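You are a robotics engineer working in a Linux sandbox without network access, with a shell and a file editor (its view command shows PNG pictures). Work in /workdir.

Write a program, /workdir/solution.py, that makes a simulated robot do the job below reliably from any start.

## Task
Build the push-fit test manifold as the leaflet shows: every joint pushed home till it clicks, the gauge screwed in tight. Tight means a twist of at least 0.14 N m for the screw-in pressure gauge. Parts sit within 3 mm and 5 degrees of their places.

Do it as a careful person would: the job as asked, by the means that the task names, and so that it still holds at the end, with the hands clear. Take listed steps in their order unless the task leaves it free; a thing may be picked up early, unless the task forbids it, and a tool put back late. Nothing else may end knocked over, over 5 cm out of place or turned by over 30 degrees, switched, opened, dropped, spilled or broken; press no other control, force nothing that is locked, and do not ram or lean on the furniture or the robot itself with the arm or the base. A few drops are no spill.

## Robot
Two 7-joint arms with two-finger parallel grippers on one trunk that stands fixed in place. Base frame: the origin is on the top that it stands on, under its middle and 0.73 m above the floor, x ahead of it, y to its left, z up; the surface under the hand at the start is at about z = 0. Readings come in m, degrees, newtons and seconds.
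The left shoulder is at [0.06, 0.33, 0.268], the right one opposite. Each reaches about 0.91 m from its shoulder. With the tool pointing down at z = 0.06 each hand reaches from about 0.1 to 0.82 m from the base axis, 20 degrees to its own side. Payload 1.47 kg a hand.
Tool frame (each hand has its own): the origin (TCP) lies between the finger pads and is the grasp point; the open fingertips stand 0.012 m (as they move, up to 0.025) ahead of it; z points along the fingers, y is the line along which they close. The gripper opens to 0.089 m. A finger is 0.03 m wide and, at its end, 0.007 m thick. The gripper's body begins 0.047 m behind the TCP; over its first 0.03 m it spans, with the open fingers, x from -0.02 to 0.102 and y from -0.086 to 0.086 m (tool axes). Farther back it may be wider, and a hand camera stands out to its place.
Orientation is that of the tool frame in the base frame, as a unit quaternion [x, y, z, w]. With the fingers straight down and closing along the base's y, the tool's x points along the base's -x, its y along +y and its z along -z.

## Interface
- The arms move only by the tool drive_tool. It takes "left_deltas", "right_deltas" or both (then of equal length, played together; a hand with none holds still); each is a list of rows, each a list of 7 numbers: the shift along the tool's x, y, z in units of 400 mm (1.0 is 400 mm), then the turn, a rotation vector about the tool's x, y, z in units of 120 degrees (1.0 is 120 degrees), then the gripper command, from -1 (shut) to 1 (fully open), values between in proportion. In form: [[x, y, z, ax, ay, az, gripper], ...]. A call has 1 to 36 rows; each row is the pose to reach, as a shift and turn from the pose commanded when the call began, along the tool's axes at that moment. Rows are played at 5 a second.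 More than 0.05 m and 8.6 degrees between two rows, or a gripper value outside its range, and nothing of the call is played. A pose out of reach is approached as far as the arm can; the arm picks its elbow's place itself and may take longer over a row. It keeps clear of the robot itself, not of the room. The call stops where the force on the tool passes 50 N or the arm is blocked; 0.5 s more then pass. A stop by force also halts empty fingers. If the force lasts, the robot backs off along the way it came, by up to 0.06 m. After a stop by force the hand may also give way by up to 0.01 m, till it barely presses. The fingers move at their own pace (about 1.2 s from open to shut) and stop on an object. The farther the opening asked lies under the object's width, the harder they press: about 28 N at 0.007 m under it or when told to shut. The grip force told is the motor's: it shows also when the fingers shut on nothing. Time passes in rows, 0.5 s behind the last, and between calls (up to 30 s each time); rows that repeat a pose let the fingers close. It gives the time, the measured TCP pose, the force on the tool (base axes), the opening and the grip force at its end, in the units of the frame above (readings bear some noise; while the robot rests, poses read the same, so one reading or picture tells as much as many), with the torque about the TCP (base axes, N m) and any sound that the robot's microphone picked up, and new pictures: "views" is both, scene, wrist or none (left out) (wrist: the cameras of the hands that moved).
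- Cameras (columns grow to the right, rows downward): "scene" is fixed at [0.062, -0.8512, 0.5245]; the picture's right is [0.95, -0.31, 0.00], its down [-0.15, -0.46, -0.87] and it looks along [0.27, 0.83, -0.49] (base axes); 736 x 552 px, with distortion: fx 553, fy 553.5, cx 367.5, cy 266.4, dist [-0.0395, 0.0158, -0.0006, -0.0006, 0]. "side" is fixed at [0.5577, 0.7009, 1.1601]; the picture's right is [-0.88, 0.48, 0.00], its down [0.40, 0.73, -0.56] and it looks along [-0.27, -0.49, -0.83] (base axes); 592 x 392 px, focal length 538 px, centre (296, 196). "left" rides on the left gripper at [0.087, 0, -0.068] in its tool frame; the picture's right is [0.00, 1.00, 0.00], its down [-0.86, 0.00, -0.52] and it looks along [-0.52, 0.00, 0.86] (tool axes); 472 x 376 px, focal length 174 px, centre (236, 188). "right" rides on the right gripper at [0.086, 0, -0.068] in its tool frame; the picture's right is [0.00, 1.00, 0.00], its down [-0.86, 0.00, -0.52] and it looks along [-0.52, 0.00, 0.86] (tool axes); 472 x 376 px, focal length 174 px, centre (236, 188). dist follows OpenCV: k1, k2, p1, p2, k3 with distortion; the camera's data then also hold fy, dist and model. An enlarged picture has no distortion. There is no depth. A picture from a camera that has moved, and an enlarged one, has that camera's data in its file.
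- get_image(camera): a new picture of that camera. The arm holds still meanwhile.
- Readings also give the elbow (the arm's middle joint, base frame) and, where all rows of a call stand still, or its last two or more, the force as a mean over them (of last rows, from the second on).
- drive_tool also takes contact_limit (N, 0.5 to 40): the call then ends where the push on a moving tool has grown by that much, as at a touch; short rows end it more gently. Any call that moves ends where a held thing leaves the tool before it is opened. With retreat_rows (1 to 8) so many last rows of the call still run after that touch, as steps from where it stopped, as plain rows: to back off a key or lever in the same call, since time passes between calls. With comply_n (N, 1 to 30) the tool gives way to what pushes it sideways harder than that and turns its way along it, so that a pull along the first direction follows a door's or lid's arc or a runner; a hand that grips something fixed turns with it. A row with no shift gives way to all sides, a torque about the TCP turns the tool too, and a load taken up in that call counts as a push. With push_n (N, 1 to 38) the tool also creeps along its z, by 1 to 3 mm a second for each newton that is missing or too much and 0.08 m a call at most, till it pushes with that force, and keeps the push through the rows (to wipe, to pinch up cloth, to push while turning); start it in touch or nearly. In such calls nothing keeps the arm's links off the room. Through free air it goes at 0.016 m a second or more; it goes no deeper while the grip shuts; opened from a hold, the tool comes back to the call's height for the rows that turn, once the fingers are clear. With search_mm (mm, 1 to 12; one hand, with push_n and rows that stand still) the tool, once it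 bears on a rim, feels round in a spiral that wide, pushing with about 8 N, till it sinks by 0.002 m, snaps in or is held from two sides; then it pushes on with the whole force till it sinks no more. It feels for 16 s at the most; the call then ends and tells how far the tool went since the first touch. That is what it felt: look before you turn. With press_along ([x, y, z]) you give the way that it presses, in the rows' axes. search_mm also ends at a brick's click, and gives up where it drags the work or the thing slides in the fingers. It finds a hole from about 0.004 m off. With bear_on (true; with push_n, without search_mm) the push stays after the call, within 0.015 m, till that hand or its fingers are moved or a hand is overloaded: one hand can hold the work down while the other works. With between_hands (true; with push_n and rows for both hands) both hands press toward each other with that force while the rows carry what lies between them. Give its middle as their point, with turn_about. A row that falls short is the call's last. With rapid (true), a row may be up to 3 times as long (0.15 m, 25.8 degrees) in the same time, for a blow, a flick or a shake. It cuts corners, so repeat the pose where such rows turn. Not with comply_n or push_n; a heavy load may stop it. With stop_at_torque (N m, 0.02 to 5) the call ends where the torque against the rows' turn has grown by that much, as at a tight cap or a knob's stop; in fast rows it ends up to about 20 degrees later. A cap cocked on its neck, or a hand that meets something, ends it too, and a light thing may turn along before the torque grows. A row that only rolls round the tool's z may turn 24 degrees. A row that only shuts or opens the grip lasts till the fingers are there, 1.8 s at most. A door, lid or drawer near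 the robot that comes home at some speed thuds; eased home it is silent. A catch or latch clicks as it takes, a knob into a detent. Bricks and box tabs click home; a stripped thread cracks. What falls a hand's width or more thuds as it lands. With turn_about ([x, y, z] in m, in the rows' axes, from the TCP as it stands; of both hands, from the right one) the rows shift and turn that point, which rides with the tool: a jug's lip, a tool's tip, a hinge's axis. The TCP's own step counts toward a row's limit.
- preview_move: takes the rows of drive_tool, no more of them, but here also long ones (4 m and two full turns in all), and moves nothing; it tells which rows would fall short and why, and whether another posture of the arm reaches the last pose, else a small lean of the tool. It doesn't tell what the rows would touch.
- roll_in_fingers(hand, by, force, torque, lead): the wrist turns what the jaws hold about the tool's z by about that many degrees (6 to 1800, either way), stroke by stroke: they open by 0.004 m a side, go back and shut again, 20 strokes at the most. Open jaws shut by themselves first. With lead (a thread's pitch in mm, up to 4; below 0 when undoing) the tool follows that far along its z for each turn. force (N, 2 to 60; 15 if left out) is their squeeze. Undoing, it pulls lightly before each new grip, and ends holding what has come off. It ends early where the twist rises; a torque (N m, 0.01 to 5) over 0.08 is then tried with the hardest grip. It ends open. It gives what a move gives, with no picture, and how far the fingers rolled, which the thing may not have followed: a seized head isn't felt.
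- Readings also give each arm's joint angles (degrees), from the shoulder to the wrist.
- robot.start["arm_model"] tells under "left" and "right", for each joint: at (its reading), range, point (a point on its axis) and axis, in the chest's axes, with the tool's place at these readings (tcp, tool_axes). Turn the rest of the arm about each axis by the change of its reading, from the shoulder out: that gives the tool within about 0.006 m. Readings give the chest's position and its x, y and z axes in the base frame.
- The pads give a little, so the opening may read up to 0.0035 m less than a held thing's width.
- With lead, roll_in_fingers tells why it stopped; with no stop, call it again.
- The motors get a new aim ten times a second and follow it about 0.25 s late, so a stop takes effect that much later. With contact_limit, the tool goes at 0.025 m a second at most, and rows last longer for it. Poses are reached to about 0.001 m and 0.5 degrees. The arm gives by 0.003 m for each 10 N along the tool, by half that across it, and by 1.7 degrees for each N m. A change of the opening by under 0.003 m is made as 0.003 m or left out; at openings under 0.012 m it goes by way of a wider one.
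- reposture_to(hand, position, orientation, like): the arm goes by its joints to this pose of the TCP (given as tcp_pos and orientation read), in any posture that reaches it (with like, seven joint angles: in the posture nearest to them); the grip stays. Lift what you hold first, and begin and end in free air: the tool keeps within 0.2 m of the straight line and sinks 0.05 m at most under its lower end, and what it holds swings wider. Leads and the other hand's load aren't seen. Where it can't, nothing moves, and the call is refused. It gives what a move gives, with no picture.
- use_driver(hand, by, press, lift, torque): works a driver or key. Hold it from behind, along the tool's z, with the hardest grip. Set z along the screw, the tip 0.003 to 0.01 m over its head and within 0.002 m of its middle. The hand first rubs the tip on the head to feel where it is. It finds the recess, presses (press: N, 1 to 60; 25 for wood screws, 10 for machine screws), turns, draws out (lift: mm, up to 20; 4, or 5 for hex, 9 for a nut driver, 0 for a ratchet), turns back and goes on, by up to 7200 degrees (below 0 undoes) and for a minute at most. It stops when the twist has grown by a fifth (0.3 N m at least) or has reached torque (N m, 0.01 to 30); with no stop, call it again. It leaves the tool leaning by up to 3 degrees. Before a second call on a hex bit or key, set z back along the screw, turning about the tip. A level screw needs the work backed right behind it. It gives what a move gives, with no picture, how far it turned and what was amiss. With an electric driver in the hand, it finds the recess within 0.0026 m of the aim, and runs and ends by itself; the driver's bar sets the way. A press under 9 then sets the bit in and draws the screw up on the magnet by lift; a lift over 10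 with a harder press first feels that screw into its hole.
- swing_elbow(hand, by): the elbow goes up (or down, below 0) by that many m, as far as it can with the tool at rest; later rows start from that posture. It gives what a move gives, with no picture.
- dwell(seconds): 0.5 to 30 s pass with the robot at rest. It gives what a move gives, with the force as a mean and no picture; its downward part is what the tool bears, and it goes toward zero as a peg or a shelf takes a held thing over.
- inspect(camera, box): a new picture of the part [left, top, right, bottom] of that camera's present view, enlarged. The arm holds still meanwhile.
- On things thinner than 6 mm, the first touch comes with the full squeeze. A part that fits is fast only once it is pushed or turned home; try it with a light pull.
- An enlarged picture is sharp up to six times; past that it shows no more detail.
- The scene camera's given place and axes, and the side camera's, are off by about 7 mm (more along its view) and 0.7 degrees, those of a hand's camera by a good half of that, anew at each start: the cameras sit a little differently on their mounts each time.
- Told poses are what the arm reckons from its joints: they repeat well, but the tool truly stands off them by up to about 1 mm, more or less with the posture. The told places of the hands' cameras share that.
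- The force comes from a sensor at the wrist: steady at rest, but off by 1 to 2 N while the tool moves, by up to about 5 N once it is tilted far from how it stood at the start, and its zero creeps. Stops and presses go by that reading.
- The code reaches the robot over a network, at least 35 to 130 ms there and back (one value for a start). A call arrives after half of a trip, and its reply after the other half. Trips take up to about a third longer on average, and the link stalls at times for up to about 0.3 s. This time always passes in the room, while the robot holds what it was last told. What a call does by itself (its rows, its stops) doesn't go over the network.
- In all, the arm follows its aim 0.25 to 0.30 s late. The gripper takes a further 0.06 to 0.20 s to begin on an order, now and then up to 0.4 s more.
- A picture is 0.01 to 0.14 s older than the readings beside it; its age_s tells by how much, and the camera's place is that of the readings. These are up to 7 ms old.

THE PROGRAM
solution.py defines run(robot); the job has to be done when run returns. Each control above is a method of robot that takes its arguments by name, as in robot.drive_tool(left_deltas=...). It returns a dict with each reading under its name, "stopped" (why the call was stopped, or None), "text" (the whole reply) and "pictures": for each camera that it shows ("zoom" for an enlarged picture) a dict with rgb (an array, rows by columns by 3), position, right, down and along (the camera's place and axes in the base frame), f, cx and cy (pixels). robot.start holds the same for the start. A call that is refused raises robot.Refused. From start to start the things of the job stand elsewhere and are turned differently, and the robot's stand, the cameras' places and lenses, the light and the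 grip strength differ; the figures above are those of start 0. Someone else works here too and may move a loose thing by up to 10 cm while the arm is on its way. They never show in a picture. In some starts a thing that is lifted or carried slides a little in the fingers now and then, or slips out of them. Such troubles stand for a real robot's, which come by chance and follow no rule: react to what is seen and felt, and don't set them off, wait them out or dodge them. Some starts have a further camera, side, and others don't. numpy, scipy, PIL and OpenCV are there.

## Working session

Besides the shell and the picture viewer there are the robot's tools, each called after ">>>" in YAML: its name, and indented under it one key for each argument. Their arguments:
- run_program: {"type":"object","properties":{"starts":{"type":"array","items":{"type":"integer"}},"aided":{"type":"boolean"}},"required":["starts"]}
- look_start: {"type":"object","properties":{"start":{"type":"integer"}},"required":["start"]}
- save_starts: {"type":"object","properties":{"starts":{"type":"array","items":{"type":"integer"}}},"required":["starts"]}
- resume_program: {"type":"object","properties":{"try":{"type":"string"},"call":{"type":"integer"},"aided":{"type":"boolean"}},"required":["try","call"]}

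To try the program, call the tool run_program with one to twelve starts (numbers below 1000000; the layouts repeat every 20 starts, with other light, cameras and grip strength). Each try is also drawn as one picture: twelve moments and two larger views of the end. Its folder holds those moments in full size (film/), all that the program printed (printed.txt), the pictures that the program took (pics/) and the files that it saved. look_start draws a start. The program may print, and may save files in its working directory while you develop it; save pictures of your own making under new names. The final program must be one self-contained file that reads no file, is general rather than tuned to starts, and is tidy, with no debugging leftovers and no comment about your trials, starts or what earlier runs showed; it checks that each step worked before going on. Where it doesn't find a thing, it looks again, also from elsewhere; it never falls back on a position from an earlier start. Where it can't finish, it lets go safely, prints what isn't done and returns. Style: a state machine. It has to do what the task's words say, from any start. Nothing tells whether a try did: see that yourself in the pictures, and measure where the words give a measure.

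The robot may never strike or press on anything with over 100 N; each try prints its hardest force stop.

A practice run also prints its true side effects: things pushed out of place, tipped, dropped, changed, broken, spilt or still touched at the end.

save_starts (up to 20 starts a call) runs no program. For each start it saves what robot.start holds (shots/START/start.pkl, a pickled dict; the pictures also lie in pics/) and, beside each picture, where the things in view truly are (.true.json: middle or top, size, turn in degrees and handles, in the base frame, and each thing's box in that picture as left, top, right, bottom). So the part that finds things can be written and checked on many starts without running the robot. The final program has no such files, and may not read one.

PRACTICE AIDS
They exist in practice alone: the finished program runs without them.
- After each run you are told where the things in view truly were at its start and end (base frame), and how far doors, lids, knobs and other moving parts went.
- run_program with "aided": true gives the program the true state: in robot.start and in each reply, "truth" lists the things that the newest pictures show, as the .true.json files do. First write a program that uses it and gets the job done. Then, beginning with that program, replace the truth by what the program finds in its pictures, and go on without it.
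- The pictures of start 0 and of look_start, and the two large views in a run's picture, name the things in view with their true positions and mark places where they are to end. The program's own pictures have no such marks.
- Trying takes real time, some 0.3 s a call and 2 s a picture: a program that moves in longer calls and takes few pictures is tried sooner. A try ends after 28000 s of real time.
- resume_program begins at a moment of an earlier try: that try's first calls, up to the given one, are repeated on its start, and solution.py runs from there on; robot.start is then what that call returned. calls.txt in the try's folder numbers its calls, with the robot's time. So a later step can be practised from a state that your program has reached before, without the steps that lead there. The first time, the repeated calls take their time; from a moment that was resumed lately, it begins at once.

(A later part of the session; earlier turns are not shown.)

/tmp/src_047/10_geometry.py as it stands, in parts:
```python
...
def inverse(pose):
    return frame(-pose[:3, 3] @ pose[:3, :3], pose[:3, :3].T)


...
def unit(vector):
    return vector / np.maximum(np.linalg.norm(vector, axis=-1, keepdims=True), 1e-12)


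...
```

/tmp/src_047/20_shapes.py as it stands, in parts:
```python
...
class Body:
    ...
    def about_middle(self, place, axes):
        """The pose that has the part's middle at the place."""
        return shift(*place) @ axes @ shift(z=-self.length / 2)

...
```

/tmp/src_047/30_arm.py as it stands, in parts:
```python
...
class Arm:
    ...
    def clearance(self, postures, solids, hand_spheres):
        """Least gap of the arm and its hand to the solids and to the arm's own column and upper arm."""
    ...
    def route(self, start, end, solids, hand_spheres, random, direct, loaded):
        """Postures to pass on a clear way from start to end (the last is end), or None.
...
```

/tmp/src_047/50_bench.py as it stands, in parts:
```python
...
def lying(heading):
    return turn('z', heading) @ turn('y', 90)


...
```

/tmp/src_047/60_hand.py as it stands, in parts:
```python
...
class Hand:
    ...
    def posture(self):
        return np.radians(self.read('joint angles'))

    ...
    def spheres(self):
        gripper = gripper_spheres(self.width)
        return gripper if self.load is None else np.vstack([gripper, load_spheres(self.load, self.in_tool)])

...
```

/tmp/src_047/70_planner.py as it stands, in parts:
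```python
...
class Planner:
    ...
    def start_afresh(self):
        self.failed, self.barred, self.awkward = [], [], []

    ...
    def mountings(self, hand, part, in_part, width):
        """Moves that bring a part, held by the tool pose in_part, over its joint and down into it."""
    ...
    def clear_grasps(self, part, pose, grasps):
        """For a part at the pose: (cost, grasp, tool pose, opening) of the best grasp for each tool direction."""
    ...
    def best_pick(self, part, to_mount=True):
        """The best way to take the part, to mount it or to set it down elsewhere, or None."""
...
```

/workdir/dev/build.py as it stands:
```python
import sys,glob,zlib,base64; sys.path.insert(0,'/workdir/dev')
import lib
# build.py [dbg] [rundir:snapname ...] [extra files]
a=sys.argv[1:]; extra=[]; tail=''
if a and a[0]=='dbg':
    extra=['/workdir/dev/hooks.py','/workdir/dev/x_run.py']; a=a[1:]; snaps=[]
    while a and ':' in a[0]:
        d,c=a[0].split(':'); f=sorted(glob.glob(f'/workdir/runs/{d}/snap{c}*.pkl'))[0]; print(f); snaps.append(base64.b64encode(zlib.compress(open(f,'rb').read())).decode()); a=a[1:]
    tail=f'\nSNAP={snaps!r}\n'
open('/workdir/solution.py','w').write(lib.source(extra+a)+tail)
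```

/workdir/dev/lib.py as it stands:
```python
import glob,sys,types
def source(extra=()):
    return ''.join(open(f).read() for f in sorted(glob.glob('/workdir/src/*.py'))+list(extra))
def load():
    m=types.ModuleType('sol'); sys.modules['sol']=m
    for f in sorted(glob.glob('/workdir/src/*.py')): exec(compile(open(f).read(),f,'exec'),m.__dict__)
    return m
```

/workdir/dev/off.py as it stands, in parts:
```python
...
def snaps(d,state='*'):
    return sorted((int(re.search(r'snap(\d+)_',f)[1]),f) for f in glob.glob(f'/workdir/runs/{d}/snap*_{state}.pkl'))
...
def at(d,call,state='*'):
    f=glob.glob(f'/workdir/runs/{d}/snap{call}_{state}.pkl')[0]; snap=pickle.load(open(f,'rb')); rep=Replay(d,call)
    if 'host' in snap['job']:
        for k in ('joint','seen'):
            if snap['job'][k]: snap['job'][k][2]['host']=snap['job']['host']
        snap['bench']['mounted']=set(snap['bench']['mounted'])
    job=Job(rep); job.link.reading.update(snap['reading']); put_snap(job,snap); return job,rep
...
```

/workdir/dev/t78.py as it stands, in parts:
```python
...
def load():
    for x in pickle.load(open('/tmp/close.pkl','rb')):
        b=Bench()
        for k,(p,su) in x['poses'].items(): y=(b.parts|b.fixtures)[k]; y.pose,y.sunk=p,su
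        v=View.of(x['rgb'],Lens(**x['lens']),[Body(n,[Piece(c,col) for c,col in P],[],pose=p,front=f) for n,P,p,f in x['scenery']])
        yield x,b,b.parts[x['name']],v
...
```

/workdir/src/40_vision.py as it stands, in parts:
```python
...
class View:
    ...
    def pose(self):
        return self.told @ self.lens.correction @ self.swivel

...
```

View /workdir/runs/047_start318/film.png

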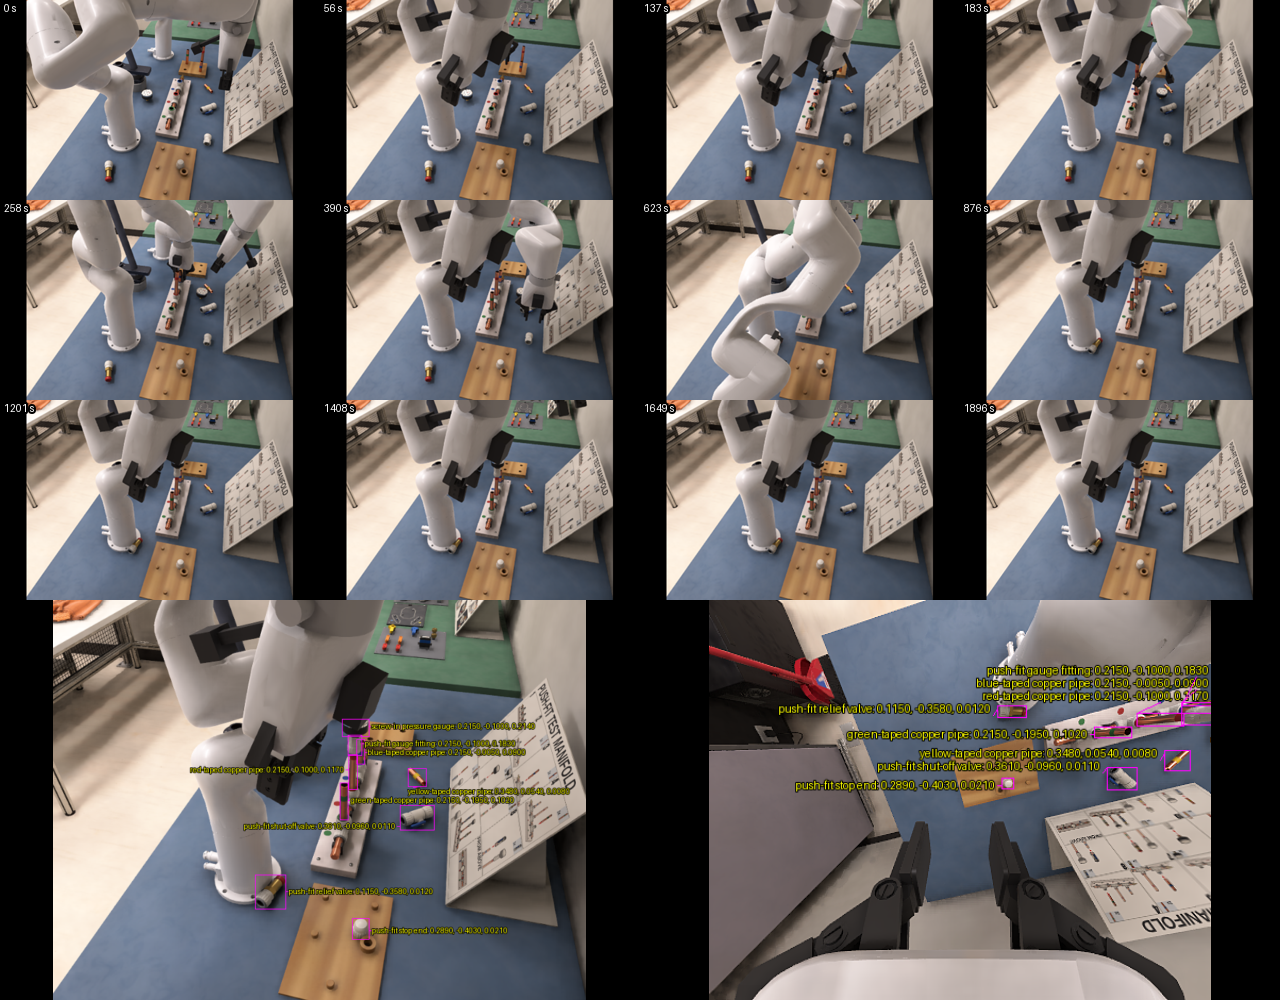

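```bash
cd /workdir; ls runs/047_start318 | head; ls runs/047_start318/pics | wc -l; ls runs/047_start318/pics | sed -n 150,200p | tr '\n' ' '; sed -n 1,75p src/30_arm.py; sed -n 60,97p src/50_bench.py
```

```text
calls.txt
film
film.png
pics
printed.txt
solution.py
474
254_zoom.png 255_zoom.json 255_zoom.png 273_zoom.json 273_zoom.png 275_zoom.json 275_zoom.png 281_zoom.json 281_zoom.png 285_zoom.json 285_zoom.png 290_zoom.json 290_zoom.png 291_zoom.json 291_zoom.png 293_zoom.json 293_zoom.png 294_zoom.json 294_zoom.png 310_zoom.json 310_zoom.png 313_zoom.json 313_zoom.png 315_zoom.json 315_zoom.png 321_zoom.json 321_zoom.png 328_zoom.json 328_zoom.png 331_zoom.json 331_zoom.png 334_zoom.json 334_zoom.png 335_zoom.json 335_zoom.png 338_zoom.json 338_zoom.png 341_zoom.json 341_zoom.png 344_zoom.json 344_zoom.png 348_zoom.json 348_zoom.png 351_zoom.json 351_zoom.png 354_zoom.json 354_zoom.png 357_zoom.json 357_zoom.png 363_zoom.json 363_zoom.png 

# ---------------------------------------------------------------------------
# The arms: kinematics (batched over postures, in radians) and keeping clear
# ---------------------------------------------------------------------------

FULL_OPENING = 0.0888
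SELF_GAP = 0.018    # the robot will not come nearer to itself than this
CAMERA_IN_TOOL = frame((0.0865, 0, -0.067), np.transpose([(0, 1, 0), (-0.856, 0, -0.517), (-0.517, 0, 0.856)]))
WRIST_IN_TOOL = np.array([0, 0, -0.25, 1])
# Postures to start a search from. The elbow goes out to the side only for places close to the arm's own column.
ELBOW_UP = np.radians([(-swivel, -10, swivel, 120, roll, 70, 0) for swivel in (0, -50, 50) for roll in (0, 110, -110)])
ELBOW_OUT = np.radians([(-side * (88 + 14 * sense), sense * raised, side * 88, 155, -side * sense * 60, 90, 0)
                        for side in (-1, 1) for sense in (-1, 1) for raised in (50, 78)])
MAST = [cylinder(52, 0, 70), box((-125, 72), (-35, 35), (0, 110)), box((-250, 20), (-25, 25), (0, 1200))]


def fingertip(opening):
    """How far the fingertips stand ahead of the TCP: the fingers swing on 55 mm links."""
    return np.sqrt(0.055 ** 2 - (opening / 2 - 0.0089) ** 2) - 0.030


def gripper_spheres(opening):
    """Rows of (x, y, z, radius) in the tool frame; all but the pads bear a safety margin."""
    half, tip = opening / 2 / MM, fingertip(opening) / MM
    joint = np.array([half + 11, tip - 43])
    knuckle = np.array([60 + 0.45 * half, -42 - 0.5 * half])
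    finger = [(x, half + 3.5, tip - back, 3.5) for x in (-11.5, -4, 4, 11.5) for back in (3.5, 11, 22, 33)]
    finger += [(x, half + 7.5, tip - back, 6.5) for x in (-3, 3) for back in (16.5, 27, 38)]
    finger += [(x, half + 12.5, tip - back, 2) for x in (-7.5, 0, 7.5) for back in (10.5, 18)]
    finger += [(0, *(joint + share * (knuckle - joint)), 11) for share in (0, 0.33, 0.66, 0.9)]
    finger += [(0, 30, -65, 26), (0, 26, -100, 33), (0, 15, -140, 44)]
    rest = [(0, 0, -65, 26), (0, 0, -180, 52), (-43, 0, -103, 29), (93.5, 0, -82, 27), (70, 0, -103, 13),
            (52, 0, -117, 13)]
    return np.vstack([finger, np.multiply(finger, (1, -1, 1, 1)), rest]) * MM


def load_spheres(part, in_tool):
    """Spheres that cover a held part."""
    spheres = []
    for solid in part.solids:
        radius = solid.half[0] * (1 if solid.round else 1.4)
        span = max(solid.half[2] - 0.5 * radius, 0)
        heights = np.linspace(-span, span, 2 + int(2 * span / radius))
        spheres.append(np.c_[carry(in_tool @ solid.pose, np.outer(heights, UP)), np.full(len(heights), radius)])
    return np.vstack(spheres)


def place_spheres(poses, spheres):
    return spheres[:, :3] @ np.swapaxes(poses[..., :3, :3], -1, -2) + poses[..., None, :3, 3]


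def gap(solids, centres, radii, reach=0.05):
    """Least distance from each set of spheres (last axis) to the solids, up to reach."""
    flat = np.ascontiguousarray(centres.reshape(-1, 3).T, np.float32)
    sizes = np.broadcast_to(np.float32(radii), centres.shape[:-1]).ravel()
    least, lowest = np.full(len(sizes), reach, np.float32), flat[2] - sizes
    for solid in solids:
        half = solid.half[[0, 0, 2]] if solid.round else solid.half
        top = solid.pose[2, 3] + np.abs(solid.pose[2, :3]) @ half + solid.bulge
        near = np.flatnonzero(lowest < np.float32(top + reach))
        back = np.float32(inverse(solid.pose))
        local = np.abs(back[:3, :3] @ flat.take(near, 1) + back[:3, 3:])
        if solid.round:
            local[0] = np.sqrt(local[0] ** 2 + local[1] ** 2)
        beyond = local - np.float32(solid.half[:, None])
        distance = np.sqrt((np.maximum(beyond, 0) ** 2).sum(0)) + np.minimum(beyond.max(0), 0)
        least[near] = np.minimum(least[near], distance - sizes[near] - np.float32(solid.bulge))
    return least.reshape(centres.shape[:-1]).min(-1).astype(float)


class Arm:
    def __init__(self, start, side):
        model = start['arm_model'][side]
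        chest = frame(start['chest position'], np.transpose(start['chest axes']))
        self.surveyed, self.mounted, self.last_seen = False, set(), {}

    def known(self, *without):
        bodies = list(self.fixtures.values()) + list(self.parts.values())
        return [body for body in bodies if body.pose is not None and body not in without]

    def solids(self, *without):
        (_, right), (back, left) = self.extent / MM
        wide, tall = (-2000, 2000), (-100, 2000)
        room = [box(wide, wide, (-100, 0)), box((back, 2000), wide, tall), box((-2000, -330), wide, tall),
                box(wide, (left + 50, 2000), tall), box(wide, (-2000, right - 50), tall)]
        if not self.surveyed:
            room = [box(wide, wide, (-100, 140)), box((380, 2000), (-450, 450), (0, 265)), box((650, 2000), wide, tall)]
        return room + MAST + [solid for body in self.known(*without) for solid in body.placed_solids()]

    def joint(self, part):
        manifold, name = self.fixtures['manifold'], STEPS[part.name]
        if name in TEES:
            host, mouth = manifold, (manifold.pose @ spot(0, TEES[name], TEE_TOP))[:3, 3]
        else:
            host, below = self.parts[name], self.joint(self.parts[name])
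            mouth = below.mouth + (host.length - below.depth) * UP
        return Joint(host, mouth, THREAD_DEPTH if is_gauge(part) else SOCKET_DEPTH, bearing(-manifold.pose[:3, 0]))

    @contextmanager
    def at_turn_of(self, part):
        """The bench as it will be when the steps before this part's are done."""
        earlier = [self.parts[name] for name in list(STEPS)[len(self.mounted):list(STEPS).index(part.name)]]
        poses = [each.pose for each in earlier]
        for each in earlier:
            joint = self.joint(each)
            each.pose = joint.place(-joint.depth, joint.heading)
        try:
            yield
        finally:
            for each, pose in zip(earlier, poses):
                each.pose = pose
```

```bash
cd /workdir/dev && sed -n 75,110p ../src/30_arm.py; cat > t99.py <<'EOF'
from off import *
d='042_start278'
for call,f in snaps(d,'approach'):
    s=pickle.load(open(f,'rb'))
    if s['job']['part'][1]=='relief valve' and not s['job']['early']: break
job,rep=at(d,call,'approach'); P=job.planner; part=job.part; h=job.hands[0]
print(h.arm.shoulder, [(x.pose[:3,3],x.half) for x in h.arm.column])
u=unit(np.array([.055,-.028,0]))
for out in (0,.01,.02,.03):
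    part.pose=part.about_middle(np.array([.115,-.358,.0134])+out*u,lying(68)); P.start_afresh()
    t=time.process_time(); cg=P.clear_grasps(part,part.pose,P.grasps[part.name]); pk=P.best_pick(part)
    print(out,len(cg),pk and (pk.hand.side,pk.grasp.pitch,round(pk.cost,1),pk.staging),round(time.process_time()-t,1))
EOF
timeout 200 python t99.py; grep -n "" ../runs/047_start333/calls.txt | sed -n 1,3p; cat ../runs/047_start333/printed.txt; python - <<'EOF'
import json
print(json.load(open('/workdir/runs/047_start318/pics/315_zoom.json')))
EOF
```

```text
        chest = frame(start['chest position'], np.transpose(start['chest axes']))
        self.model_posture = np.radians(model['at'])
        self.low, self.high = np.radians(model['range']).T
        self.points = carry(chest, model['point'])
        self.axes = unit(np.array(model['axis']) @ chest[:3, :3].T)
        self.cross = np.cross(np.eye(3), self.axes[:, None])
        self.tool = chest @ frame(model['tcp'], Rotation.from_matrix(np.transpose(model['tool_axes'])).as_matrix())
        self.shoulder, upper, elbow, wrist = self.points[[1, 2, 3, 5]]
        along, forearm = unit(upper - self.shoulder), self.axes[4] * np.sign((wrist - elbow) @ self.axes[4])
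        offset = elbow - wrist - forearm * ((elbow - wrist) @ forearm)
        outward = np.sign(self.shoulder[1]) * self.axes     # the links swing out to one side to meet their joints
        self.link_spheres = (       # (link, centre, radius)
            [(1, self.shoulder + up * along - out * outward[1], 0.057)
             for out, up in ((0.068, 0), (0.066, 0.06), (0.04, 0.12))]
            + [(2, self.shoulder + share * (upper - self.shoulder), 0.066) for share in (0.55, 0.75)]
            + [(2, elbow, 0.095)]
            + [(3, wrist - back * forearm + share * offset + out * outward[3], 0.072)
               for back, share, out in ((0.315, 0.8, 0.06), (0.245, 0.4, 0.04), (0.18, 0.1, 0.012))]
            + [(4, wrist - back * forearm + out * outward[5], 0.062)
               for back, out in ((0.115, 0.022), (0.06, 0.046), (0, 0.056), (0, -0.012))]
            + [(6, carry(self.tool, [0, 0, -back]), 0.056) for back in (0.22, 0.265)])
        foot = shift(*self.shoulder[:2])
        self.column = [cylinder(64, 0, 12, foot), cylinder(52, 0, 200, foot), cylinder(58, 200, 320, foot),
                       box((-100, 0), (-35, 35), (0, 70), foot)]
        self.berth = [replace(solid, bulge=SELF_GAP) for solid in self.column[1:]] + self.column[:1]

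    def links(self, postures):
        """How each link stands displaced from the model's posture: (..., 7, 4, 4)."""
        angles = (postures - self.model_posture)[..., None, None]
        rotations = np.eye(3) + np.sin(angles) * self.cross + (1 - np.cos(angles)) * (self.cross @ self.cross)
        links = np.zeros(postures.shape + (4, 4))
        links[..., :3, :3] = rotations
        links[..., :3, 3] = self.points - (rotations @ self.points[..., None])[..., 0]
        links[..., 3, 3] = 1
        for joint in range(1, 7):
            links[..., joint, :, :] = links[..., joint - 1, :, :] @ links[..., joint, :, :]
[ 0.0599 -0.3298  0.268 ] [(array([ 0.0599, -0.3298,  0.006 ]), array([0.064, 1.   , 0.006])), (array([ 0.0599, -0.3298,  0.1   ]), array([0.052, 1.   , 0.1  ])), (array([ 0.0599, -0.3298,  0.26  ]), array([0.058, 1.   , 0.06 ])), (array([ 0.0099, -0.3298,  0.035 ]), array([0.05 , 0.035, 0.035]))]
0 0 None 1.2
0.01 1 None 1.1
0.02 1 None 1.2
0.03 2 ('right', 135, np.float64(10.1), True) 2.2
1:1 2.0 s reposture_to
2:2 3.0 s drive_tool
3:3 5.8 s reposture_to
carry: no way to get a hand there
carry: no way to get a hand there
carry: no way to get a hand there
grip: the lift was stopped
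The manifold is built.
{'position': [0.0522, -0.4563, 0.1741], 'right': [0.9304, 0.3665, -0.0031], 'down': [0.3515, -0.8948, -0.2753], 'along': [-0.1037, 0.2551, -0.9614], 'f': 629.5, 'cx': 232.4, 'cy': -101.2, 'age_s': 0.098}
```

```bash
cd /workdir && python dev/build.py dbg
```

```text
(no output)
```

>>> run_program:
  starts: [333]

```text
start 333: the program ran to its end; ended at 1071 s after 613 calls; force stops 0; side effects: none; picture: runs/048_start333/film.png
truly, at the start (base frame, m): red-taped copper pipe middle [0.395, 0.385, 0.07], turned -90.0 degrees; blue-taped copper pipe middle [0.395, 0.325, 0.043], turned -90.0 degrees; green-taped copper pipe middle [0.315, 0.385, 0.055], turned -90.0 degrees; push-fit gauge fitting middle [0.596, -0.255, 0.013], turned -17.0 degrees; screw-in pressure gauge middle [0.216, -0.304, 0.022], turned -48.0 degrees; push-fit relief valve middle [0.45, -0.017, 0.013], turned 23.0 degrees; push-fit shut-off valve middle [0.303, -0.156, 0.015], turned 83.0 degrees; yellow-taped copper pipe middle [0.397, 0.115, 0.008], turned 18.0 degrees; push-fit stop end middle [0.47, -0.109, 0.016], turned 148.0 degrees; leaflet middle [0.628, 0.005, 0.133], turned -90.0 degrees
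truly, at the end (base frame, m): red-taped copper pipe middle [0.315, 0.05, 0.117], turned -105.0 degrees; blue-taped copper pipe middle [0.315, 0.145, 0.09], turned -89.0 degrees; green-taped copper pipe middle [0.315, -0.045, 0.102], turned -44.0 degrees; push-fit gauge fitting middle [0.315, 0.05, 0.183], turned -30.0 degrees; screw-in pressure gauge middle [0.315, 0.05, 0.214], turned -83.0 degrees; push-fit relief valve middle [0.315, -0.045, 0.166], turned -143.0 degrees; push-fit shut-off valve middle [0.31, 0.145, 0.144], turned -89.0 degrees; yellow-taped copper pipe middle [0.315, 0.145, 0.191], turned 45.0 degrees; push-fit stop end middle [0.315, 0.145, 0.216], turned 106.0 degrees
grip: the gauge has moved
approach: the gauge is no longer where it was
set_down: the gauge is no longer where it was
set_down: the gauge is no longer where it was
carry: no way to get a hand there
carry: no way to get a hand there
grip: the lift was stopped
The manifold is built.
clock 1070.7 cpu 184
```

```bash
cd /workdir && grep -n -B14 -A3 "^!! setback no way" runs/048_start333/log.txt | cut -c1-170 | head -50; echo ......; grep -n -B16 -A1 "^!! setback the gauge is no longer" runs/048_start333/log.txt | cut -c1-170 | tail -40; grep "pin_down gauge\|== grip gauge call" runs/048_start333/log.txt
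```

```text
626-   resemblance -0.95 approach
627-== grip relief valve call 384 pitch -60 [-14.   0.  10.] cost 0.82 left
628-385 drive l 5  t 718.6 [427.  -27.2  62. ] F [ 0.3 -0.4  0.1] T [ 0.05  0.02 -0.02] w 0.0464 0.1   
629-   fit 91 relief valve support 0.71 moved [-0.   0.1  0.6] [-0.3  1.2  0. ] at [417.8 -31.2  14.7] lean 93.9
630-   fit 91 relief valve support 0.72 moved [-0.   0.1  0.6] [-0.3  1.2  0. ] at [417.8 -31.2  14.7] lean 93.9
631-   resemblance 0.40 grip
632-387 drive l 1  t 719.9 [427.5 -27.4  56.3] F [ 0.1 -0.7  0.2] T [ 0.09 -0.01 -0.05] w 0.0464 0.1   
633-388 drive l 10 {'contact_limit': 6} t 722.5 [427.5 -27.   28.3] F [ 0.2 -0.6  0. ] T [ 0.07  0.02 -0.04] w 0.0464 0.1   
634-389 drive l 1  t 724.0 [427.9 -27.4  29.4] F [ 0.4 -0.9  2.7] T [ 0.09  0.   -0.05] w 0.0268 27.3   
635-390 drive l 5  t 725.7 [427.6 -26.9  61.7] F [ 0.3 -0.4 -0.7] T [ 0.03  0.04 -0.03] w 0.0268 27.8   
636-391 drive l 4  t 727.1 [460.9 -12.7 117.1] F [ 0.4 -0.5 -0.5] T [ 0.06  0.05 -0.04] w 0.0268 27.8   
637-   in_tool [ 1.2  0.1 17.7] [-0.876  0.    -0.483]
638-   fit 92 relief valve support 0.66 moved [-0.1  0.1  0.6] [-0.4  1.   0. ] at [450.9 -16.8 103. ] lean 95.0
639-== carry relief valve call 392
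640:!! setback no way to get a hand there
641-== recover relief valve call 392
642-393 drive r 1  t 728.4 [ 219.6 -520.4  430.3] F [ 0.3  0.  -0.4] T [0.01 0.06 0.02] w 0.0383 0.1   
643-   in_tool [ 1.1  0.2 17.5] [-0.876  0.    -0.483]
644-   fit 93 relief valve support 0.66 moved [ 0.   0.1 -0.2] [-0.  0.  0.] at [450.9 -16.7 102.8] lean 95.0
645-== carry relief valve call 394
646:!! setback no way to get a hand there
647-== recover relief valve call 394
648-   in_tool [ 1.1  0.1 17.5] [-0.876  0.    -0.482]
649-   fit 94 relief valve support 0.67 moved [ 0. -0.  0.] [-0.  0.  0.] at [450.9 -16.7 102.9] lean 95.0
......
114:!! setback the gauge is no longer where it was
115-== recover gauge call 90
--
477-   in_tool [-5.2 -0.5 39.4] [ 0.422 -0.    -0.907]
478-   fit 64 gauge support 0.66 moved [0.2 9.2 0.1] [13.5 -0.1 -0. ] at [519.8 449.   85.6] lean 13.7
479-295 repos l 0  t 486.3 [530.  442.4 132.2] F [ 0.1 -0.6 -1. ] T [0.1 0.  0. ] w 0.0491 27.2 [ -7  13   4 119 -31  57 120]  
480-296 drive l 1  t 487.2 [530.4 441.6 131.8] F [ 0.3 -0.5 -1. ] T [0.08 0.04 0.03] w 0.0491 26.7   
481-   in_tool [-4.8 -0.6 39.8] [ 0.426 -0.    -0.905]
482-   fit 65 gauge support 0.63 moved [-0.2  0.5 -0.2] [-0.2 -0.1 -0. ] at [526.7 453.8  93.8] lean 0.2
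483-298 drive l 5  t 489.3 [523.  468.5  72.8] F [ 0.4 -0.4 -0.8] T [0.06 0.06 0.04] w 0.0491 27.0   
484-299 drive l 8 {'contact_limit': 6} t 491.6 [523.1 468.6  43.7] F [ 0.4 -0.4 -0.9] T [0.05 0.04 0.04] w 0.0491 26.7   
485-300 drive l 11 {'contact_limit': 3} t 492.9 [523.6 468.5  42.9] F [ 0.6 -0.6 -0.4] T [0.12 0.03 0.02] w 0.0491 26.9  stopped in row 3 (left hand): the force on the to
486-301 drive l 1  t 494.1 [523.6 468.4  42.8] F [ 0.5 -0.7 -0.3] T [0.12 0.06 0.03] w 0.0661 0.0   
487-302 drive l 5  t 495.8 [523.4 469.   72.6] F [ 0.4 -0.7 -0.1] T [0.11 0.05 0.02] w 0.0661 0.1   
488-303 drive l 4  t 497.2 [530.  442.9 131.6] F [ 0.3 -0.5 -0.3] T [0.09 0.05 0.02] w 0.0661 0.0   
489-   fit 66 gauge support 0.38 moved [ 2.   1.2 -0.4] [0.  0.  0.2] at [519.7 488.3   4.5] lean 0.2
490-   resemblance 0.06 set_down
491-   fit 67 gauge support 0.41 moved [-0.1 -0.4  0.2] [-0.  -0.  -0.1] at [519.5 487.6  47.7] lean 179.8
492-   resemblance -0.76 set_down
493:!! setback the gauge is no longer where it was
494-== recover gauge call 304
--
534-   fit 75 gauge support 0.60 moved [ 1.9 -5.7 -3.1] [-4.7 -1.8  0. ] at [519.1 491.9 104.2] lean 62.7
535-== set_down gauge call 332
536-333 repos l 0  t 539.7 [533.9 432.  129.7] F [ 0.5 -0.6 -0.7] T [0.07 0.05 0.04] w 0.0508 24.9 [ -1  18   2 114 -38  66 130]  
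537-334 drive l 1  t 540.6 [533.8 432.2 129.4] F [ 0.5 -0.7 -0.8] T [0.09 0.05 0.04] w 0.0508 24.7   
538-   in_tool [-14.3  -0.7  40.1] [ 0.58   0.    -0.815]
539-   fit 76 gauge support 0.63 moved [-0.1 -1.2  0.2] [-0.3 -0.1 -0. ] at [530.2 443.   88.3] lean 0.4
540-336 drive l 5  t 542.6 [523.1 468.   75.6] F [ 0.5 -0.4 -0.9] T [0.05 0.04 0.04] w 0.0508 25.0   
541-337 drive l 8 {'contact_limit': 6} t 545.0 [523.5 468.   47.4] F [ 0.4 -0.4 -1. ] T [0.06 0.04 0.03] w 0.0508 24.8   
542-338 drive l 11 {'contact_limit': 3} t 546.7 [524.  467.8  44.2] F [ 0.5 -0.4  0.3] T [0.05 0.05 0.04] w 0.0508 24.6  stopped in row 6 (left hand): the force on the to
543-339 drive l 1  t 548.0 [523.9 467.8  44.2] F [ 0.4 -0.4  0.1] T [0.05 0.04 0.04] w 0.0664 0.1   
544-340 drive l 5  t 549.7 [523.7 468.2  76.5] F [ 0.5 -0.5 -0.1] T [0.07 0.05 0.04] w 0.0664 0.0   
545-341 drive l 4  t 551.1 [533.5 432.6 128.9] F [ 0.4 -0.5 -0.4] T [0.1  0.05 0.03] w 0.0664 0.1   
546-   fit 77 gauge support 0.37 moved [ 0.6 -5.  -0.3] [ 0.  -0.   0.5] at [516.4 465.2  -0.2] lean 0.4
547-   resemblance 0.09 set_down
548-   fit 78 gauge support 0.39 moved [0.1 0.5 0.4] [0.  0.  0.4] at [514.5 465.3  43.6] lean 179.6
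549-   resemblance -0.80 set_down
550:!! setback the gauge is no longer where it was
551-== recover gauge call 342
== grip gauge call 83 pitch -15 [-5.  0. 35.] cost 3.55 left
   pin_down gauge [ 189. -397.   21.] True [ 191.3 -393.2   21.7] [-0.  0. -1.]
== grip gauge call 110 pitch -135 [-12.   0.  17.] cost 10.00 left
== grip gauge call 280 pitch 45 [12.  0. 37.] cost 4.45 left
   pin_down gauge [516. 492.  22.] True [521.2 482.   19.3] [-0.13  0.73  0.68]
== grip gauge call 324 pitch 30 [ 9.  0. 36.] cost 3.53 left
   pin_down gauge [516. 459.  22.] True [513.5 472.1  19.3] [ 0.15 -0.72  0.68]
== grip gauge call 352 pitch 0 [-0.  0. 36.] cost 0.88 left
```

```bash
cd /workdir/dev && sed -n 650,690p ../runs/048_start333/log.txt | grep "^==\|^!!\|repos" | cut -c1-150; cat > t100.py <<'EOF'
from off import *
job,rep=at('048_start333',392,'carry'); P=job.planner; h=job.hand; part=job.part
mv=P.mountings(h,part,inverse(h.in_tool),h.span)
print(len(mv),[(round(m.cost,2),np.round(np.degrees(m.posture))) for m in mv[:4]])
e=h.entered; print('then',np.round(np.degrees(e.then.posture)),e.then.cost, 'now',np.round(np.degrees(h.posture)))
print('planned',len(P.mountings(h,part,e.grasp.pose,h.span)), np.round(inverse(e.grasp.pose)[:3,3]*1000,1),np.round(h.in_tool[:3,3]*1000,1))
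solids=job.bench.solids(part)+h.other.solids(h.other.rest)
print('room now',h.arm.clearance(h.posture[None],solids,h.spheres()))
for m in mv[:4]:
    t=time.process_time(); w=h.arm.route(h.posture,m.posture,solids,h.spheres(),P.random,True,True); print(w and len(w),time.process_time()-t)
EOF
python t100.py
```

```text
== set_down relief valve call 395
396 repos l 0  t 734.5 [504.2 157.1 198.7] F [ 0.4 -0.7 -0.5] T [ 0.09  0.07 -0.02] w 0.0268 27.4 [   4   12   16  105    3   74 -140]  
397 repos l 0  t 735.8 [523.7 325.1 119.7] F [-0.1 -0.6 -0.8] T [ 0.06 -0.01 -0.02] w 0.0268 27.9 [  -8   20   -1  110   24   71 -142]  
== approach relief valve call 406
407 repos l 0  t 751.2 [537.7 343.6 108.8] F [ 0.2 -0.8 -0.1] T [ 0.06  0.02 -0.05] w 0.0428 0.1 [ -17   35    1   93   30   88 -146]  
== grip relief valve call 409 pitch -45 [-17.   0.  17.] cost 0.28 left
== carry relief valve call 417
reposture_to REFUSED it found no way there; nothing moved
0 []Traceback (most recent call last):
  File "/workdir/dev/t100.py", line 5, in <module>
    e=h.entered; print('then',np.round(np.degrees(e.then.posture)),e.then.cost, 'now',np.round(np.degrees(h.posture)))
                                                  ^^^^^^
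AttributeError: 'NoneType' object has no attribute 'then'
```

```bash
cd /workdir && python dev/build.py && md5sum solution.py /tmp/final_047.py && wc -l solution.py
```

```text
39682868316d287dcc6e7a812178a0f7  solution.py
39682868316d287dcc6e7a812178a0f7  /tmp/final_047.py
2553 solution.py
```

>>> run_program:
  starts: [340,341,343,345,346,347,351,352]
  aided: false

```text
start 340: the program ran to its end; ended at 819 s after 469 calls; force stops 0; side effects: none; picture: runs/049_start340/film.png
truly, at the start (base frame, m): red-taped copper pipe middle [0.345, 0.385, 0.07], turned -90.0 degrees; blue-taped copper pipe middle [0.345, 0.325, 0.043], turned -90.0 degrees; green-taped copper pipe middle [0.265, 0.385, 0.055], turned -90.0 degrees; push-fit gauge fitting middle [0.376, -0.017, 0.013], turned -160.0 degrees; screw-in pressure gauge middle [0.425, -0.101, 0.022], turned -178.0 degrees; push-fit relief valve middle [0.221, -0.437, 0.012], turned -83.0 degrees; push-fit shut-off valve middle [0.388, -0.221, 0.016], turned 93.0 degrees; yellow-taped copper pipe middle [0.384, 0.142, 0.008], turned -45.0 degrees; push-fit stop end middle [0.091, -0.231, 0.016], turned -59.0 degrees; leaflet middle [0.551, 0.174, 0.133], turned -84.0 degrees
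truly, at the end (base frame, m): red-taped copper pipe middle [0.265, 0.05, 0.117], turned -90.0 degrees; blue-taped copper pipe middle [0.265, 0.145, 0.09], turned -43.0 degrees; green-taped copper pipe middle [0.265, -0.045, 0.102], turned -36.0 degrees; push-fit gauge fitting middle [0.265, 0.05, 0.183], turned 45.0 degrees; screw-in pressure gauge middle [0.265, 0.05, 0.214], turned -133.0 degrees; push-fit relief valve middle [0.265, -0.045, 0.167], turned -38.0 degrees; push-fit shut-off valve middle [0.26, 0.145, 0.144], turned -91.0 degrees; yellow-taped copper pipe middle [0.266, 0.146, 0.191], turned 13.0 degrees; push-fit stop end middle [0.266, 0.146, 0.217], turned 93.0 degrees
carry: the left arm was stopped on its way: stopped (left hand): the held thing left the tool; the commanded pose is now the measured one
The manifold is built.

start 341: the program ran to its end; ended at 914 s after 488 calls; force stops 0; side effects: none; picture: runs/049_start341/film.png
truly, at the start (base frame, m): red-taped copper pipe middle [0.395, 0.335, 0.07], turned -90.0 degrees; blue-taped copper pipe middle [0.395, 0.275, 0.043], turned -90.0 degrees; green-taped copper pipe middle [0.315, 0.335, 0.055], turned -90.0 degrees; push-fit gauge fitting middle [0.387, -0.06, 0.013], turned 164.0 degrees; screw-in pressure gauge middle [0.375, 0.019, 0.022], turned -140.0 degrees; push-fit relief valve middle [0.222, -0.113, 0.012], turned -163.0 degrees; push-fit shut-off valve middle [0.239, -0.395, 0.011], turned -160.0 degrees; yellow-taped copper pipe middle [0.428, 0.401, 0.008], turned 100.0 degrees; push-fit stop end middle [0.439, -0.144, 0.016], turned -35.0 degrees; leaflet middle [0.624, 0.0, 0.133], turned -90.0 degrees
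truly, at the end (base frame, m): red-taped copper pipe middle [0.315, 0.0, 0.117], turned -90.0 degrees; blue-taped copper pipe middle [0.315, 0.095, 0.09], turned -46.0 degrees; green-taped copper pipe middle [0.315, -0.095, 0.102], turned -46.0 degrees; push-fit gauge fitting middle [0.315, 0.0, 0.183], turned -48.0 degrees; screw-in pressure gauge middle [0.315, 0.0, 0.214], turned -117.0 degrees; push-fit relief valve middle [0.315, -0.095, 0.166], turned 37.0 degrees; push-fit shut-off valve middle [0.31, 0.095, 0.144], turned -90.0 degrees; yellow-taped copper pipe middle [0.315, 0.095, 0.191], turned 55.0 degrees; push-fit stop end middle [0.315, 0.095, 0.216], turned 26.0 degrees
carry: the left arm was stopped on its way: stopped (left hand): the held thing left the tool; the commanded pose is now the measured one
The manifold is built.

start 343: the program ran to its end; ended at 2967 s after 1263 calls; force stops 0; side effects: none; picture: runs/049_start343/film.png
truly, at the start (base frame, m): red-taped copper pipe middle [0.295, 0.335, 0.07], turned -90.0 degrees; blue-taped copper pipe middle [0.295, 0.275, 0.043], turned -90.0 degrees; green-taped copper pipe middle [0.215, 0.335, 0.055], turned -90.0 degrees; push-fit gauge fitting middle [0.159, -0.278, 0.013], turned 168.0 degrees; screw-in pressure gauge middle [0.348, -0.11, 0.022], turned 70.0 degrees; push-fit relief valve middle [0.138, -0.065, 0.012], turned 152.0 degrees; push-fit shut-off valve middle [0.207, -0.378, 0.016], turned -113.0 degrees; yellow-taped copper pipe middle [0.209, 0.415, 0.008], turned -63.0 degrees; push-fit stop end middle [0.277, -0.108, 0.016], turned 163.0 degrees; leaflet middle [0.524, 0.0, 0.133], turned -90.0 degrees
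truly, at the end (base frame, m): red-taped copper pipe middle [0.215, 0.0, 0.117], turned -38.0 degrees; blue-taped copper pipe middle [0.215, 0.095, 0.09], turned -7.0 degrees; green-taped copper pipe middle [0.215, -0.095, 0.102], turned -165.0 degrees; push-fit gauge fitting middle [0.185, -0.122, 0.032], turned -180.0 degrees; screw-in pressure gauge middle [0.36, -0.118, 0.019], turned 66.0 degrees; push-fit relief valve middle [0.138, -0.065, 0.012], turned 152.0 degrees; push-fit shut-off valve middle [0.414, -0.28, 0.011], turned -180.0 degrees; yellow-taped copper pipe middle [0.209, 0.415, 0.008], turned -63.0 degrees; push-fit stop end middle [0.278, -0.115, 0.016], turned 146.0 degrees
carry: the right arm was stopped on its way: stopped (right hand): the held thing left the tool; the commanded pose is now the measured one
carry: the right arm was stopped on its way: stopped (right hand): the held thing left the tool; the commanded pose is now the measured one
grip: the lift was stopped
set_down: the left arm was stopped on its way: stopped (left hand): the held thing left the tool; the commanded pose is now the measured one
search: the gauge fitting was not found
search: the gauge fitting was not found
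Not done: gauge fitting, gauge, relief valve, shut-off valve, yellow pipe, stop end

start 345: the program ran to its end; ended at 780 s after 432 calls; force stops 0; side effects: none; picture: runs/049_start345/film.png
truly, at the start (base frame, m): red-taped copper pipe middle [0.395, 0.335, 0.07], turned -90.0 degrees; blue-taped copper pipe middle [0.395, 0.275, 0.043], turned -90.0 degrees; green-taped copper pipe middle [0.315, 0.335, 0.055], turned -90.0 degrees; push-fit gauge fitting middle [0.228, -0.463, 0.013], turned -123.0 degrees; screw-in pressure gauge middle [0.516, -0.377, 0.022], turned -139.0 degrees; push-fit relief valve middle [0.476, -0.07, 0.012], turned -16.0 degrees; push-fit shut-off valve middle [0.197, -0.111, 0.011], turned -143.0 degrees; yellow-taped copper pipe middle [0.24, 0.135, 0.008], turned -144.0 degrees; push-fit stop end middle [0.404, 0.034, 0.016], turned -173.0 degrees; leaflet middle [0.628, -0.031, 0.133], turned -90.0 degrees
truly, at the end (base frame, m): red-taped copper pipe middle [0.315, 0.0, 0.117], turned -147.0 degrees; blue-taped copper pipe middle [0.315, 0.095, 0.09], turned -32.0 degrees; green-taped copper pipe middle [0.315, -0.095, 0.102], turned -44.0 degrees; push-fit gauge fitting middle [0.315, 0.0, 0.183], turned -30.0 degrees; screw-in pressure gauge middle [0.315, 0.0, 0.214], turned -27.0 degrees; push-fit relief valve middle [0.315, -0.095, 0.166], turned -23.0 degrees; push-fit shut-off valve middle [0.31, 0.095, 0.144], turned -89.0 degrees; yellow-taped copper pipe middle [0.315, 0.095, 0.191], turned -91.0 degrees; push-fit stop end middle [0.315, 0.095, 0.216], turned 156.0 degrees
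The manifold is built.

start 346: the program ran to its end; ended at 859 s after 458 calls; force stops 0; side effects: none; picture: runs/049_start346/film.png
truly, at the start (base frame, m): red-taped copper pipe middle [0.295, 0.335, 0.07], turned -90.0 degrees; blue-taped copper pipe middle [0.295, 0.275, 0.043], turned -90.0 degrees; green-taped copper pipe middle [0.215, 0.335, 0.055], turned -90.0 degrees; push-fit gauge fitting middle [0.289, -0.522, 0.013], turned -167.0 degrees; screw-in pressure gauge middle [0.344, -0.23, 0.022], turned 67.0 degrees; push-fit relief valve middle [0.277, -0.183, 0.013], turned 96.0 degrees; push-fit shut-off valve middle [0.292, 0.029, 0.011], turned -150.0 degrees; yellow-taped copper pipe middle [0.147, 0.009, 0.008], turned -3.0 degrees; push-fit stop end middle [0.06, -0.207, 0.016], turned -133.0 degrees; leaflet middle [0.523, 0.047, 0.133], turned -88.0 degrees
truly, at the end (base frame, m): red-taped copper pipe middle [0.215, 0.0, 0.117], turned -24.0 degrees; blue-taped copper pipe middle [0.215, 0.095, 0.09], turned -46.0 degrees; green-taped copper pipe middle [0.215, -0.095, 0.102], turned -10.0 degrees; push-fit gauge fitting middle [0.215, 0.0, 0.183], turned -26.0 degrees; screw-in pressure gauge middle [0.215, 0.0, 0.214], turned 104.0 degrees; push-fit relief valve middle [0.215, -0.095, 0.166], turned -20.0 degrees; push-fit shut-off valve middle [0.21, 0.095, 0.144], turned -90.0 degrees; yellow-taped copper pipe middle [0.216, 0.095, 0.191], turned -105.0 degrees; push-fit stop end middle [0.216, 0.096, 0.216], turned 164.0 degrees
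carry: no way to get a hand there
carry: no way to get a hand there
The manifold is built.

start 347: the program ran to its end; ended at 771 s after 421 calls; force stops 0; side effects: none; picture: runs/049_start347/film.png
truly, at the start (base frame, m): red-taped copper pipe middle [0.345, 0.285, 0.07], turned -90.0 degrees; blue-taped copper pipe middle [0.345, 0.225, 0.043], turned -90.0 degrees; green-taped copper pipe middle [0.265, 0.285, 0.055], turned -90.0 degrees; push-fit gauge fitting middle [0.411, -0.532, 0.013], turned -95.0 degrees; screw-in pressure gauge middle [0.467, -0.315, 0.022], turned 73.0 degrees; push-fit relief valve middle [0.377, -0.203, 0.012], turned -166.0 degrees; push-fit shut-off valve middle [0.213, -0.277, 0.015], turned 90.0 degrees; yellow-taped copper pipe middle [0.365, -0.079, 0.008], turned -32.0 degrees; push-fit stop end middle [0.188, -0.376, 0.016], turned -48.0 degrees; leaflet middle [0.578, -0.001, 0.133], turned -91.0 degrees
truly, at the end (base frame, m): red-taped copper pipe middle [0.265, -0.05, 0.117], turned -54.0 degrees; blue-taped copper pipe middle [0.265, 0.045, 0.09], turned -99.0 degrees; green-taped copper pipe middle [0.265, -0.145, 0.102], turned -45.0 degrees; push-fit gauge fitting middle [0.265, -0.05, 0.183], turned -45.0 degrees; screw-in pressure gauge middle [0.265, -0.05, 0.214], turned 170.0 degrees; push-fit relief valve middle [0.265, -0.145, 0.166], turned 23.0 degrees; push-fit shut-off valve middle [0.26, 0.045, 0.144], turned -88.0 degrees; yellow-taped copper pipe middle [0.266, 0.044, 0.191], turned 45.0 degrees; push-fit stop end middle [0.266, 0.044, 0.216], turned -61.0 degrees
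The manifold is built.

start 351: the program ran to its end; ended at 936 s after 496 calls; force stops 0; side effects: none; picture: runs/049_start351/film.png
truly, at the start (base frame, m): red-taped copper pipe middle [0.295, 0.335, 0.07], turned -90.0 degrees; blue-taped copper pipe middle [0.295, 0.275, 0.043], turned -90.0 degrees; green-taped copper pipe middle [0.215, 0.335, 0.055], turned -90.0 degrees; push-fit gauge fitting middle [0.266, -0.334, 0.018], turned 36.0 degrees; screw-in pressure gauge middle [0.293, -0.145, 0.022], turned 46.0 degrees; push-fit relief valve middle [0.035, -0.164, 0.012], turned -167.0 degrees; push-fit shut-off valve middle [0.331, 0.154, 0.011], turned 73.0 degrees; yellow-taped copper pipe middle [0.3, 0.418, 0.008], turned 141.0 degrees; push-fit stop end middle [0.134, -0.067, 0.016], turned 14.0 degrees; leaflet middle [0.465, 0.074, 0.133], turned -91.0 degrees
truly, at the end (base frame, m): red-taped copper pipe middle [0.215, 0.0, 0.117], turned -28.0 degrees; blue-taped copper pipe middle [0.215, 0.095, 0.09], turned -89.0 degrees; green-taped copper pipe middle [0.215, -0.095, 0.102], turned -12.0 degrees; push-fit gauge fitting middle [0.215, 0.0, 0.183], turned 45.0 degrees; screw-in pressure gauge middle [0.215, 0.0, 0.214], turned 86.0 degrees; push-fit relief valve middle [0.215, -0.095, 0.166], turned -52.0 degrees; push-fit shut-off valve middle [0.21, 0.095, 0.144], turned -90.0 degrees; yellow-taped copper pipe middle [0.215, 0.095, 0.191], turned -15.0 degrees; push-fit stop end middle [0.215, 0.095, 0.216], turned -92.0 degrees
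grip: the fingers met something on their way down to the stop end
The manifold is built.

start 352: the program ran to its end; ended at 872 s after 557 calls; force stops 0; side effects: none; picture: runs/049_start352/film.png
truly, at the start (base frame, m): red-taped copper pipe middle [0.295, 0.435, 0.07], turned -90.0 degrees; blue-taped copper pipe middle [0.295, 0.375, 0.043], turned -90.0 degrees; green-taped copper pipe middle [0.215, 0.435, 0.055], turned -90.0 degrees; push-fit gauge fitting middle [0.156, -0.094, 0.013], turned -92.0 degrees; screw-in pressure gauge middle [0.036, -0.186, 0.022], turned -167.0 degrees; push-fit relief valve middle [0.331, -0.297, 0.018], turned 131.0 degrees; push-fit shut-off valve middle [0.214, -0.195, 0.019], turned 114.0 degrees; yellow-taped copper pipe middle [0.275, 0.166, 0.008], turned -13.0 degrees; push-fit stop end middle [0.192, -0.269, 0.021], turned 43.0 degrees; leaflet middle [0.524, 0.1, 0.133], turned -90.0 degrees
truly, at the end (base frame, m): red-taped copper pipe middle [0.215, 0.1, 0.117], turned 45.0 degrees; blue-taped copper pipe middle [0.444, -0.21, 0.007], turned -178.0 degrees; green-taped copper pipe middle [0.215, 0.435, 0.055], turned -90.0 degrees; push-fit gauge fitting middle [0.156, -0.094, 0.013], turned -92.0 degrees; screw-in pressure gauge middle [0.335, 0.036, 0.022], turned -137.0 degrees; push-fit relief valve middle [0.331, -0.297, 0.018], turned 131.0 degrees; push-fit shut-off valve middle [0.214, -0.195, 0.019], turned 114.0 degrees; yellow-taped copper pipe middle [0.336, 0.14, 0.008], turned 30.0 degrees; push-fit stop end middle [0.192, -0.269, 0.021], turned 43.0 degrees
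approach: no way to take the yellow pipe
grip: the fingers closed to 0 mm on the yellow pipe
grip: the fingers closed to 0 mm on the yellow pipe
grip: the fingers closed to 0 mm on the yellow pipe
grip: the fingers closed to 0 mm on the yellow pipe
grip: the fingers closed to 0 mm on the yellow pipe
grip: the fingers closed to 0 mm on the yellow pipe
seat: the red pipe does not go in
seat: the red pipe does not go in
align: the right hand was stopped short: out of reach
carry: no way to get a hand there
carry: no way to get a hand there
carry: no way to get a hand there
check: the blue pipe is not in its joint
approach: no way to take the blue pipe
approach: no way to take the blue pipe
approach: no way to take the blue pipe
Not done: blue pipe, green pipe, gauge fitting, gauge, relief valve, shut-off valve, yellow pipe, stop end
```

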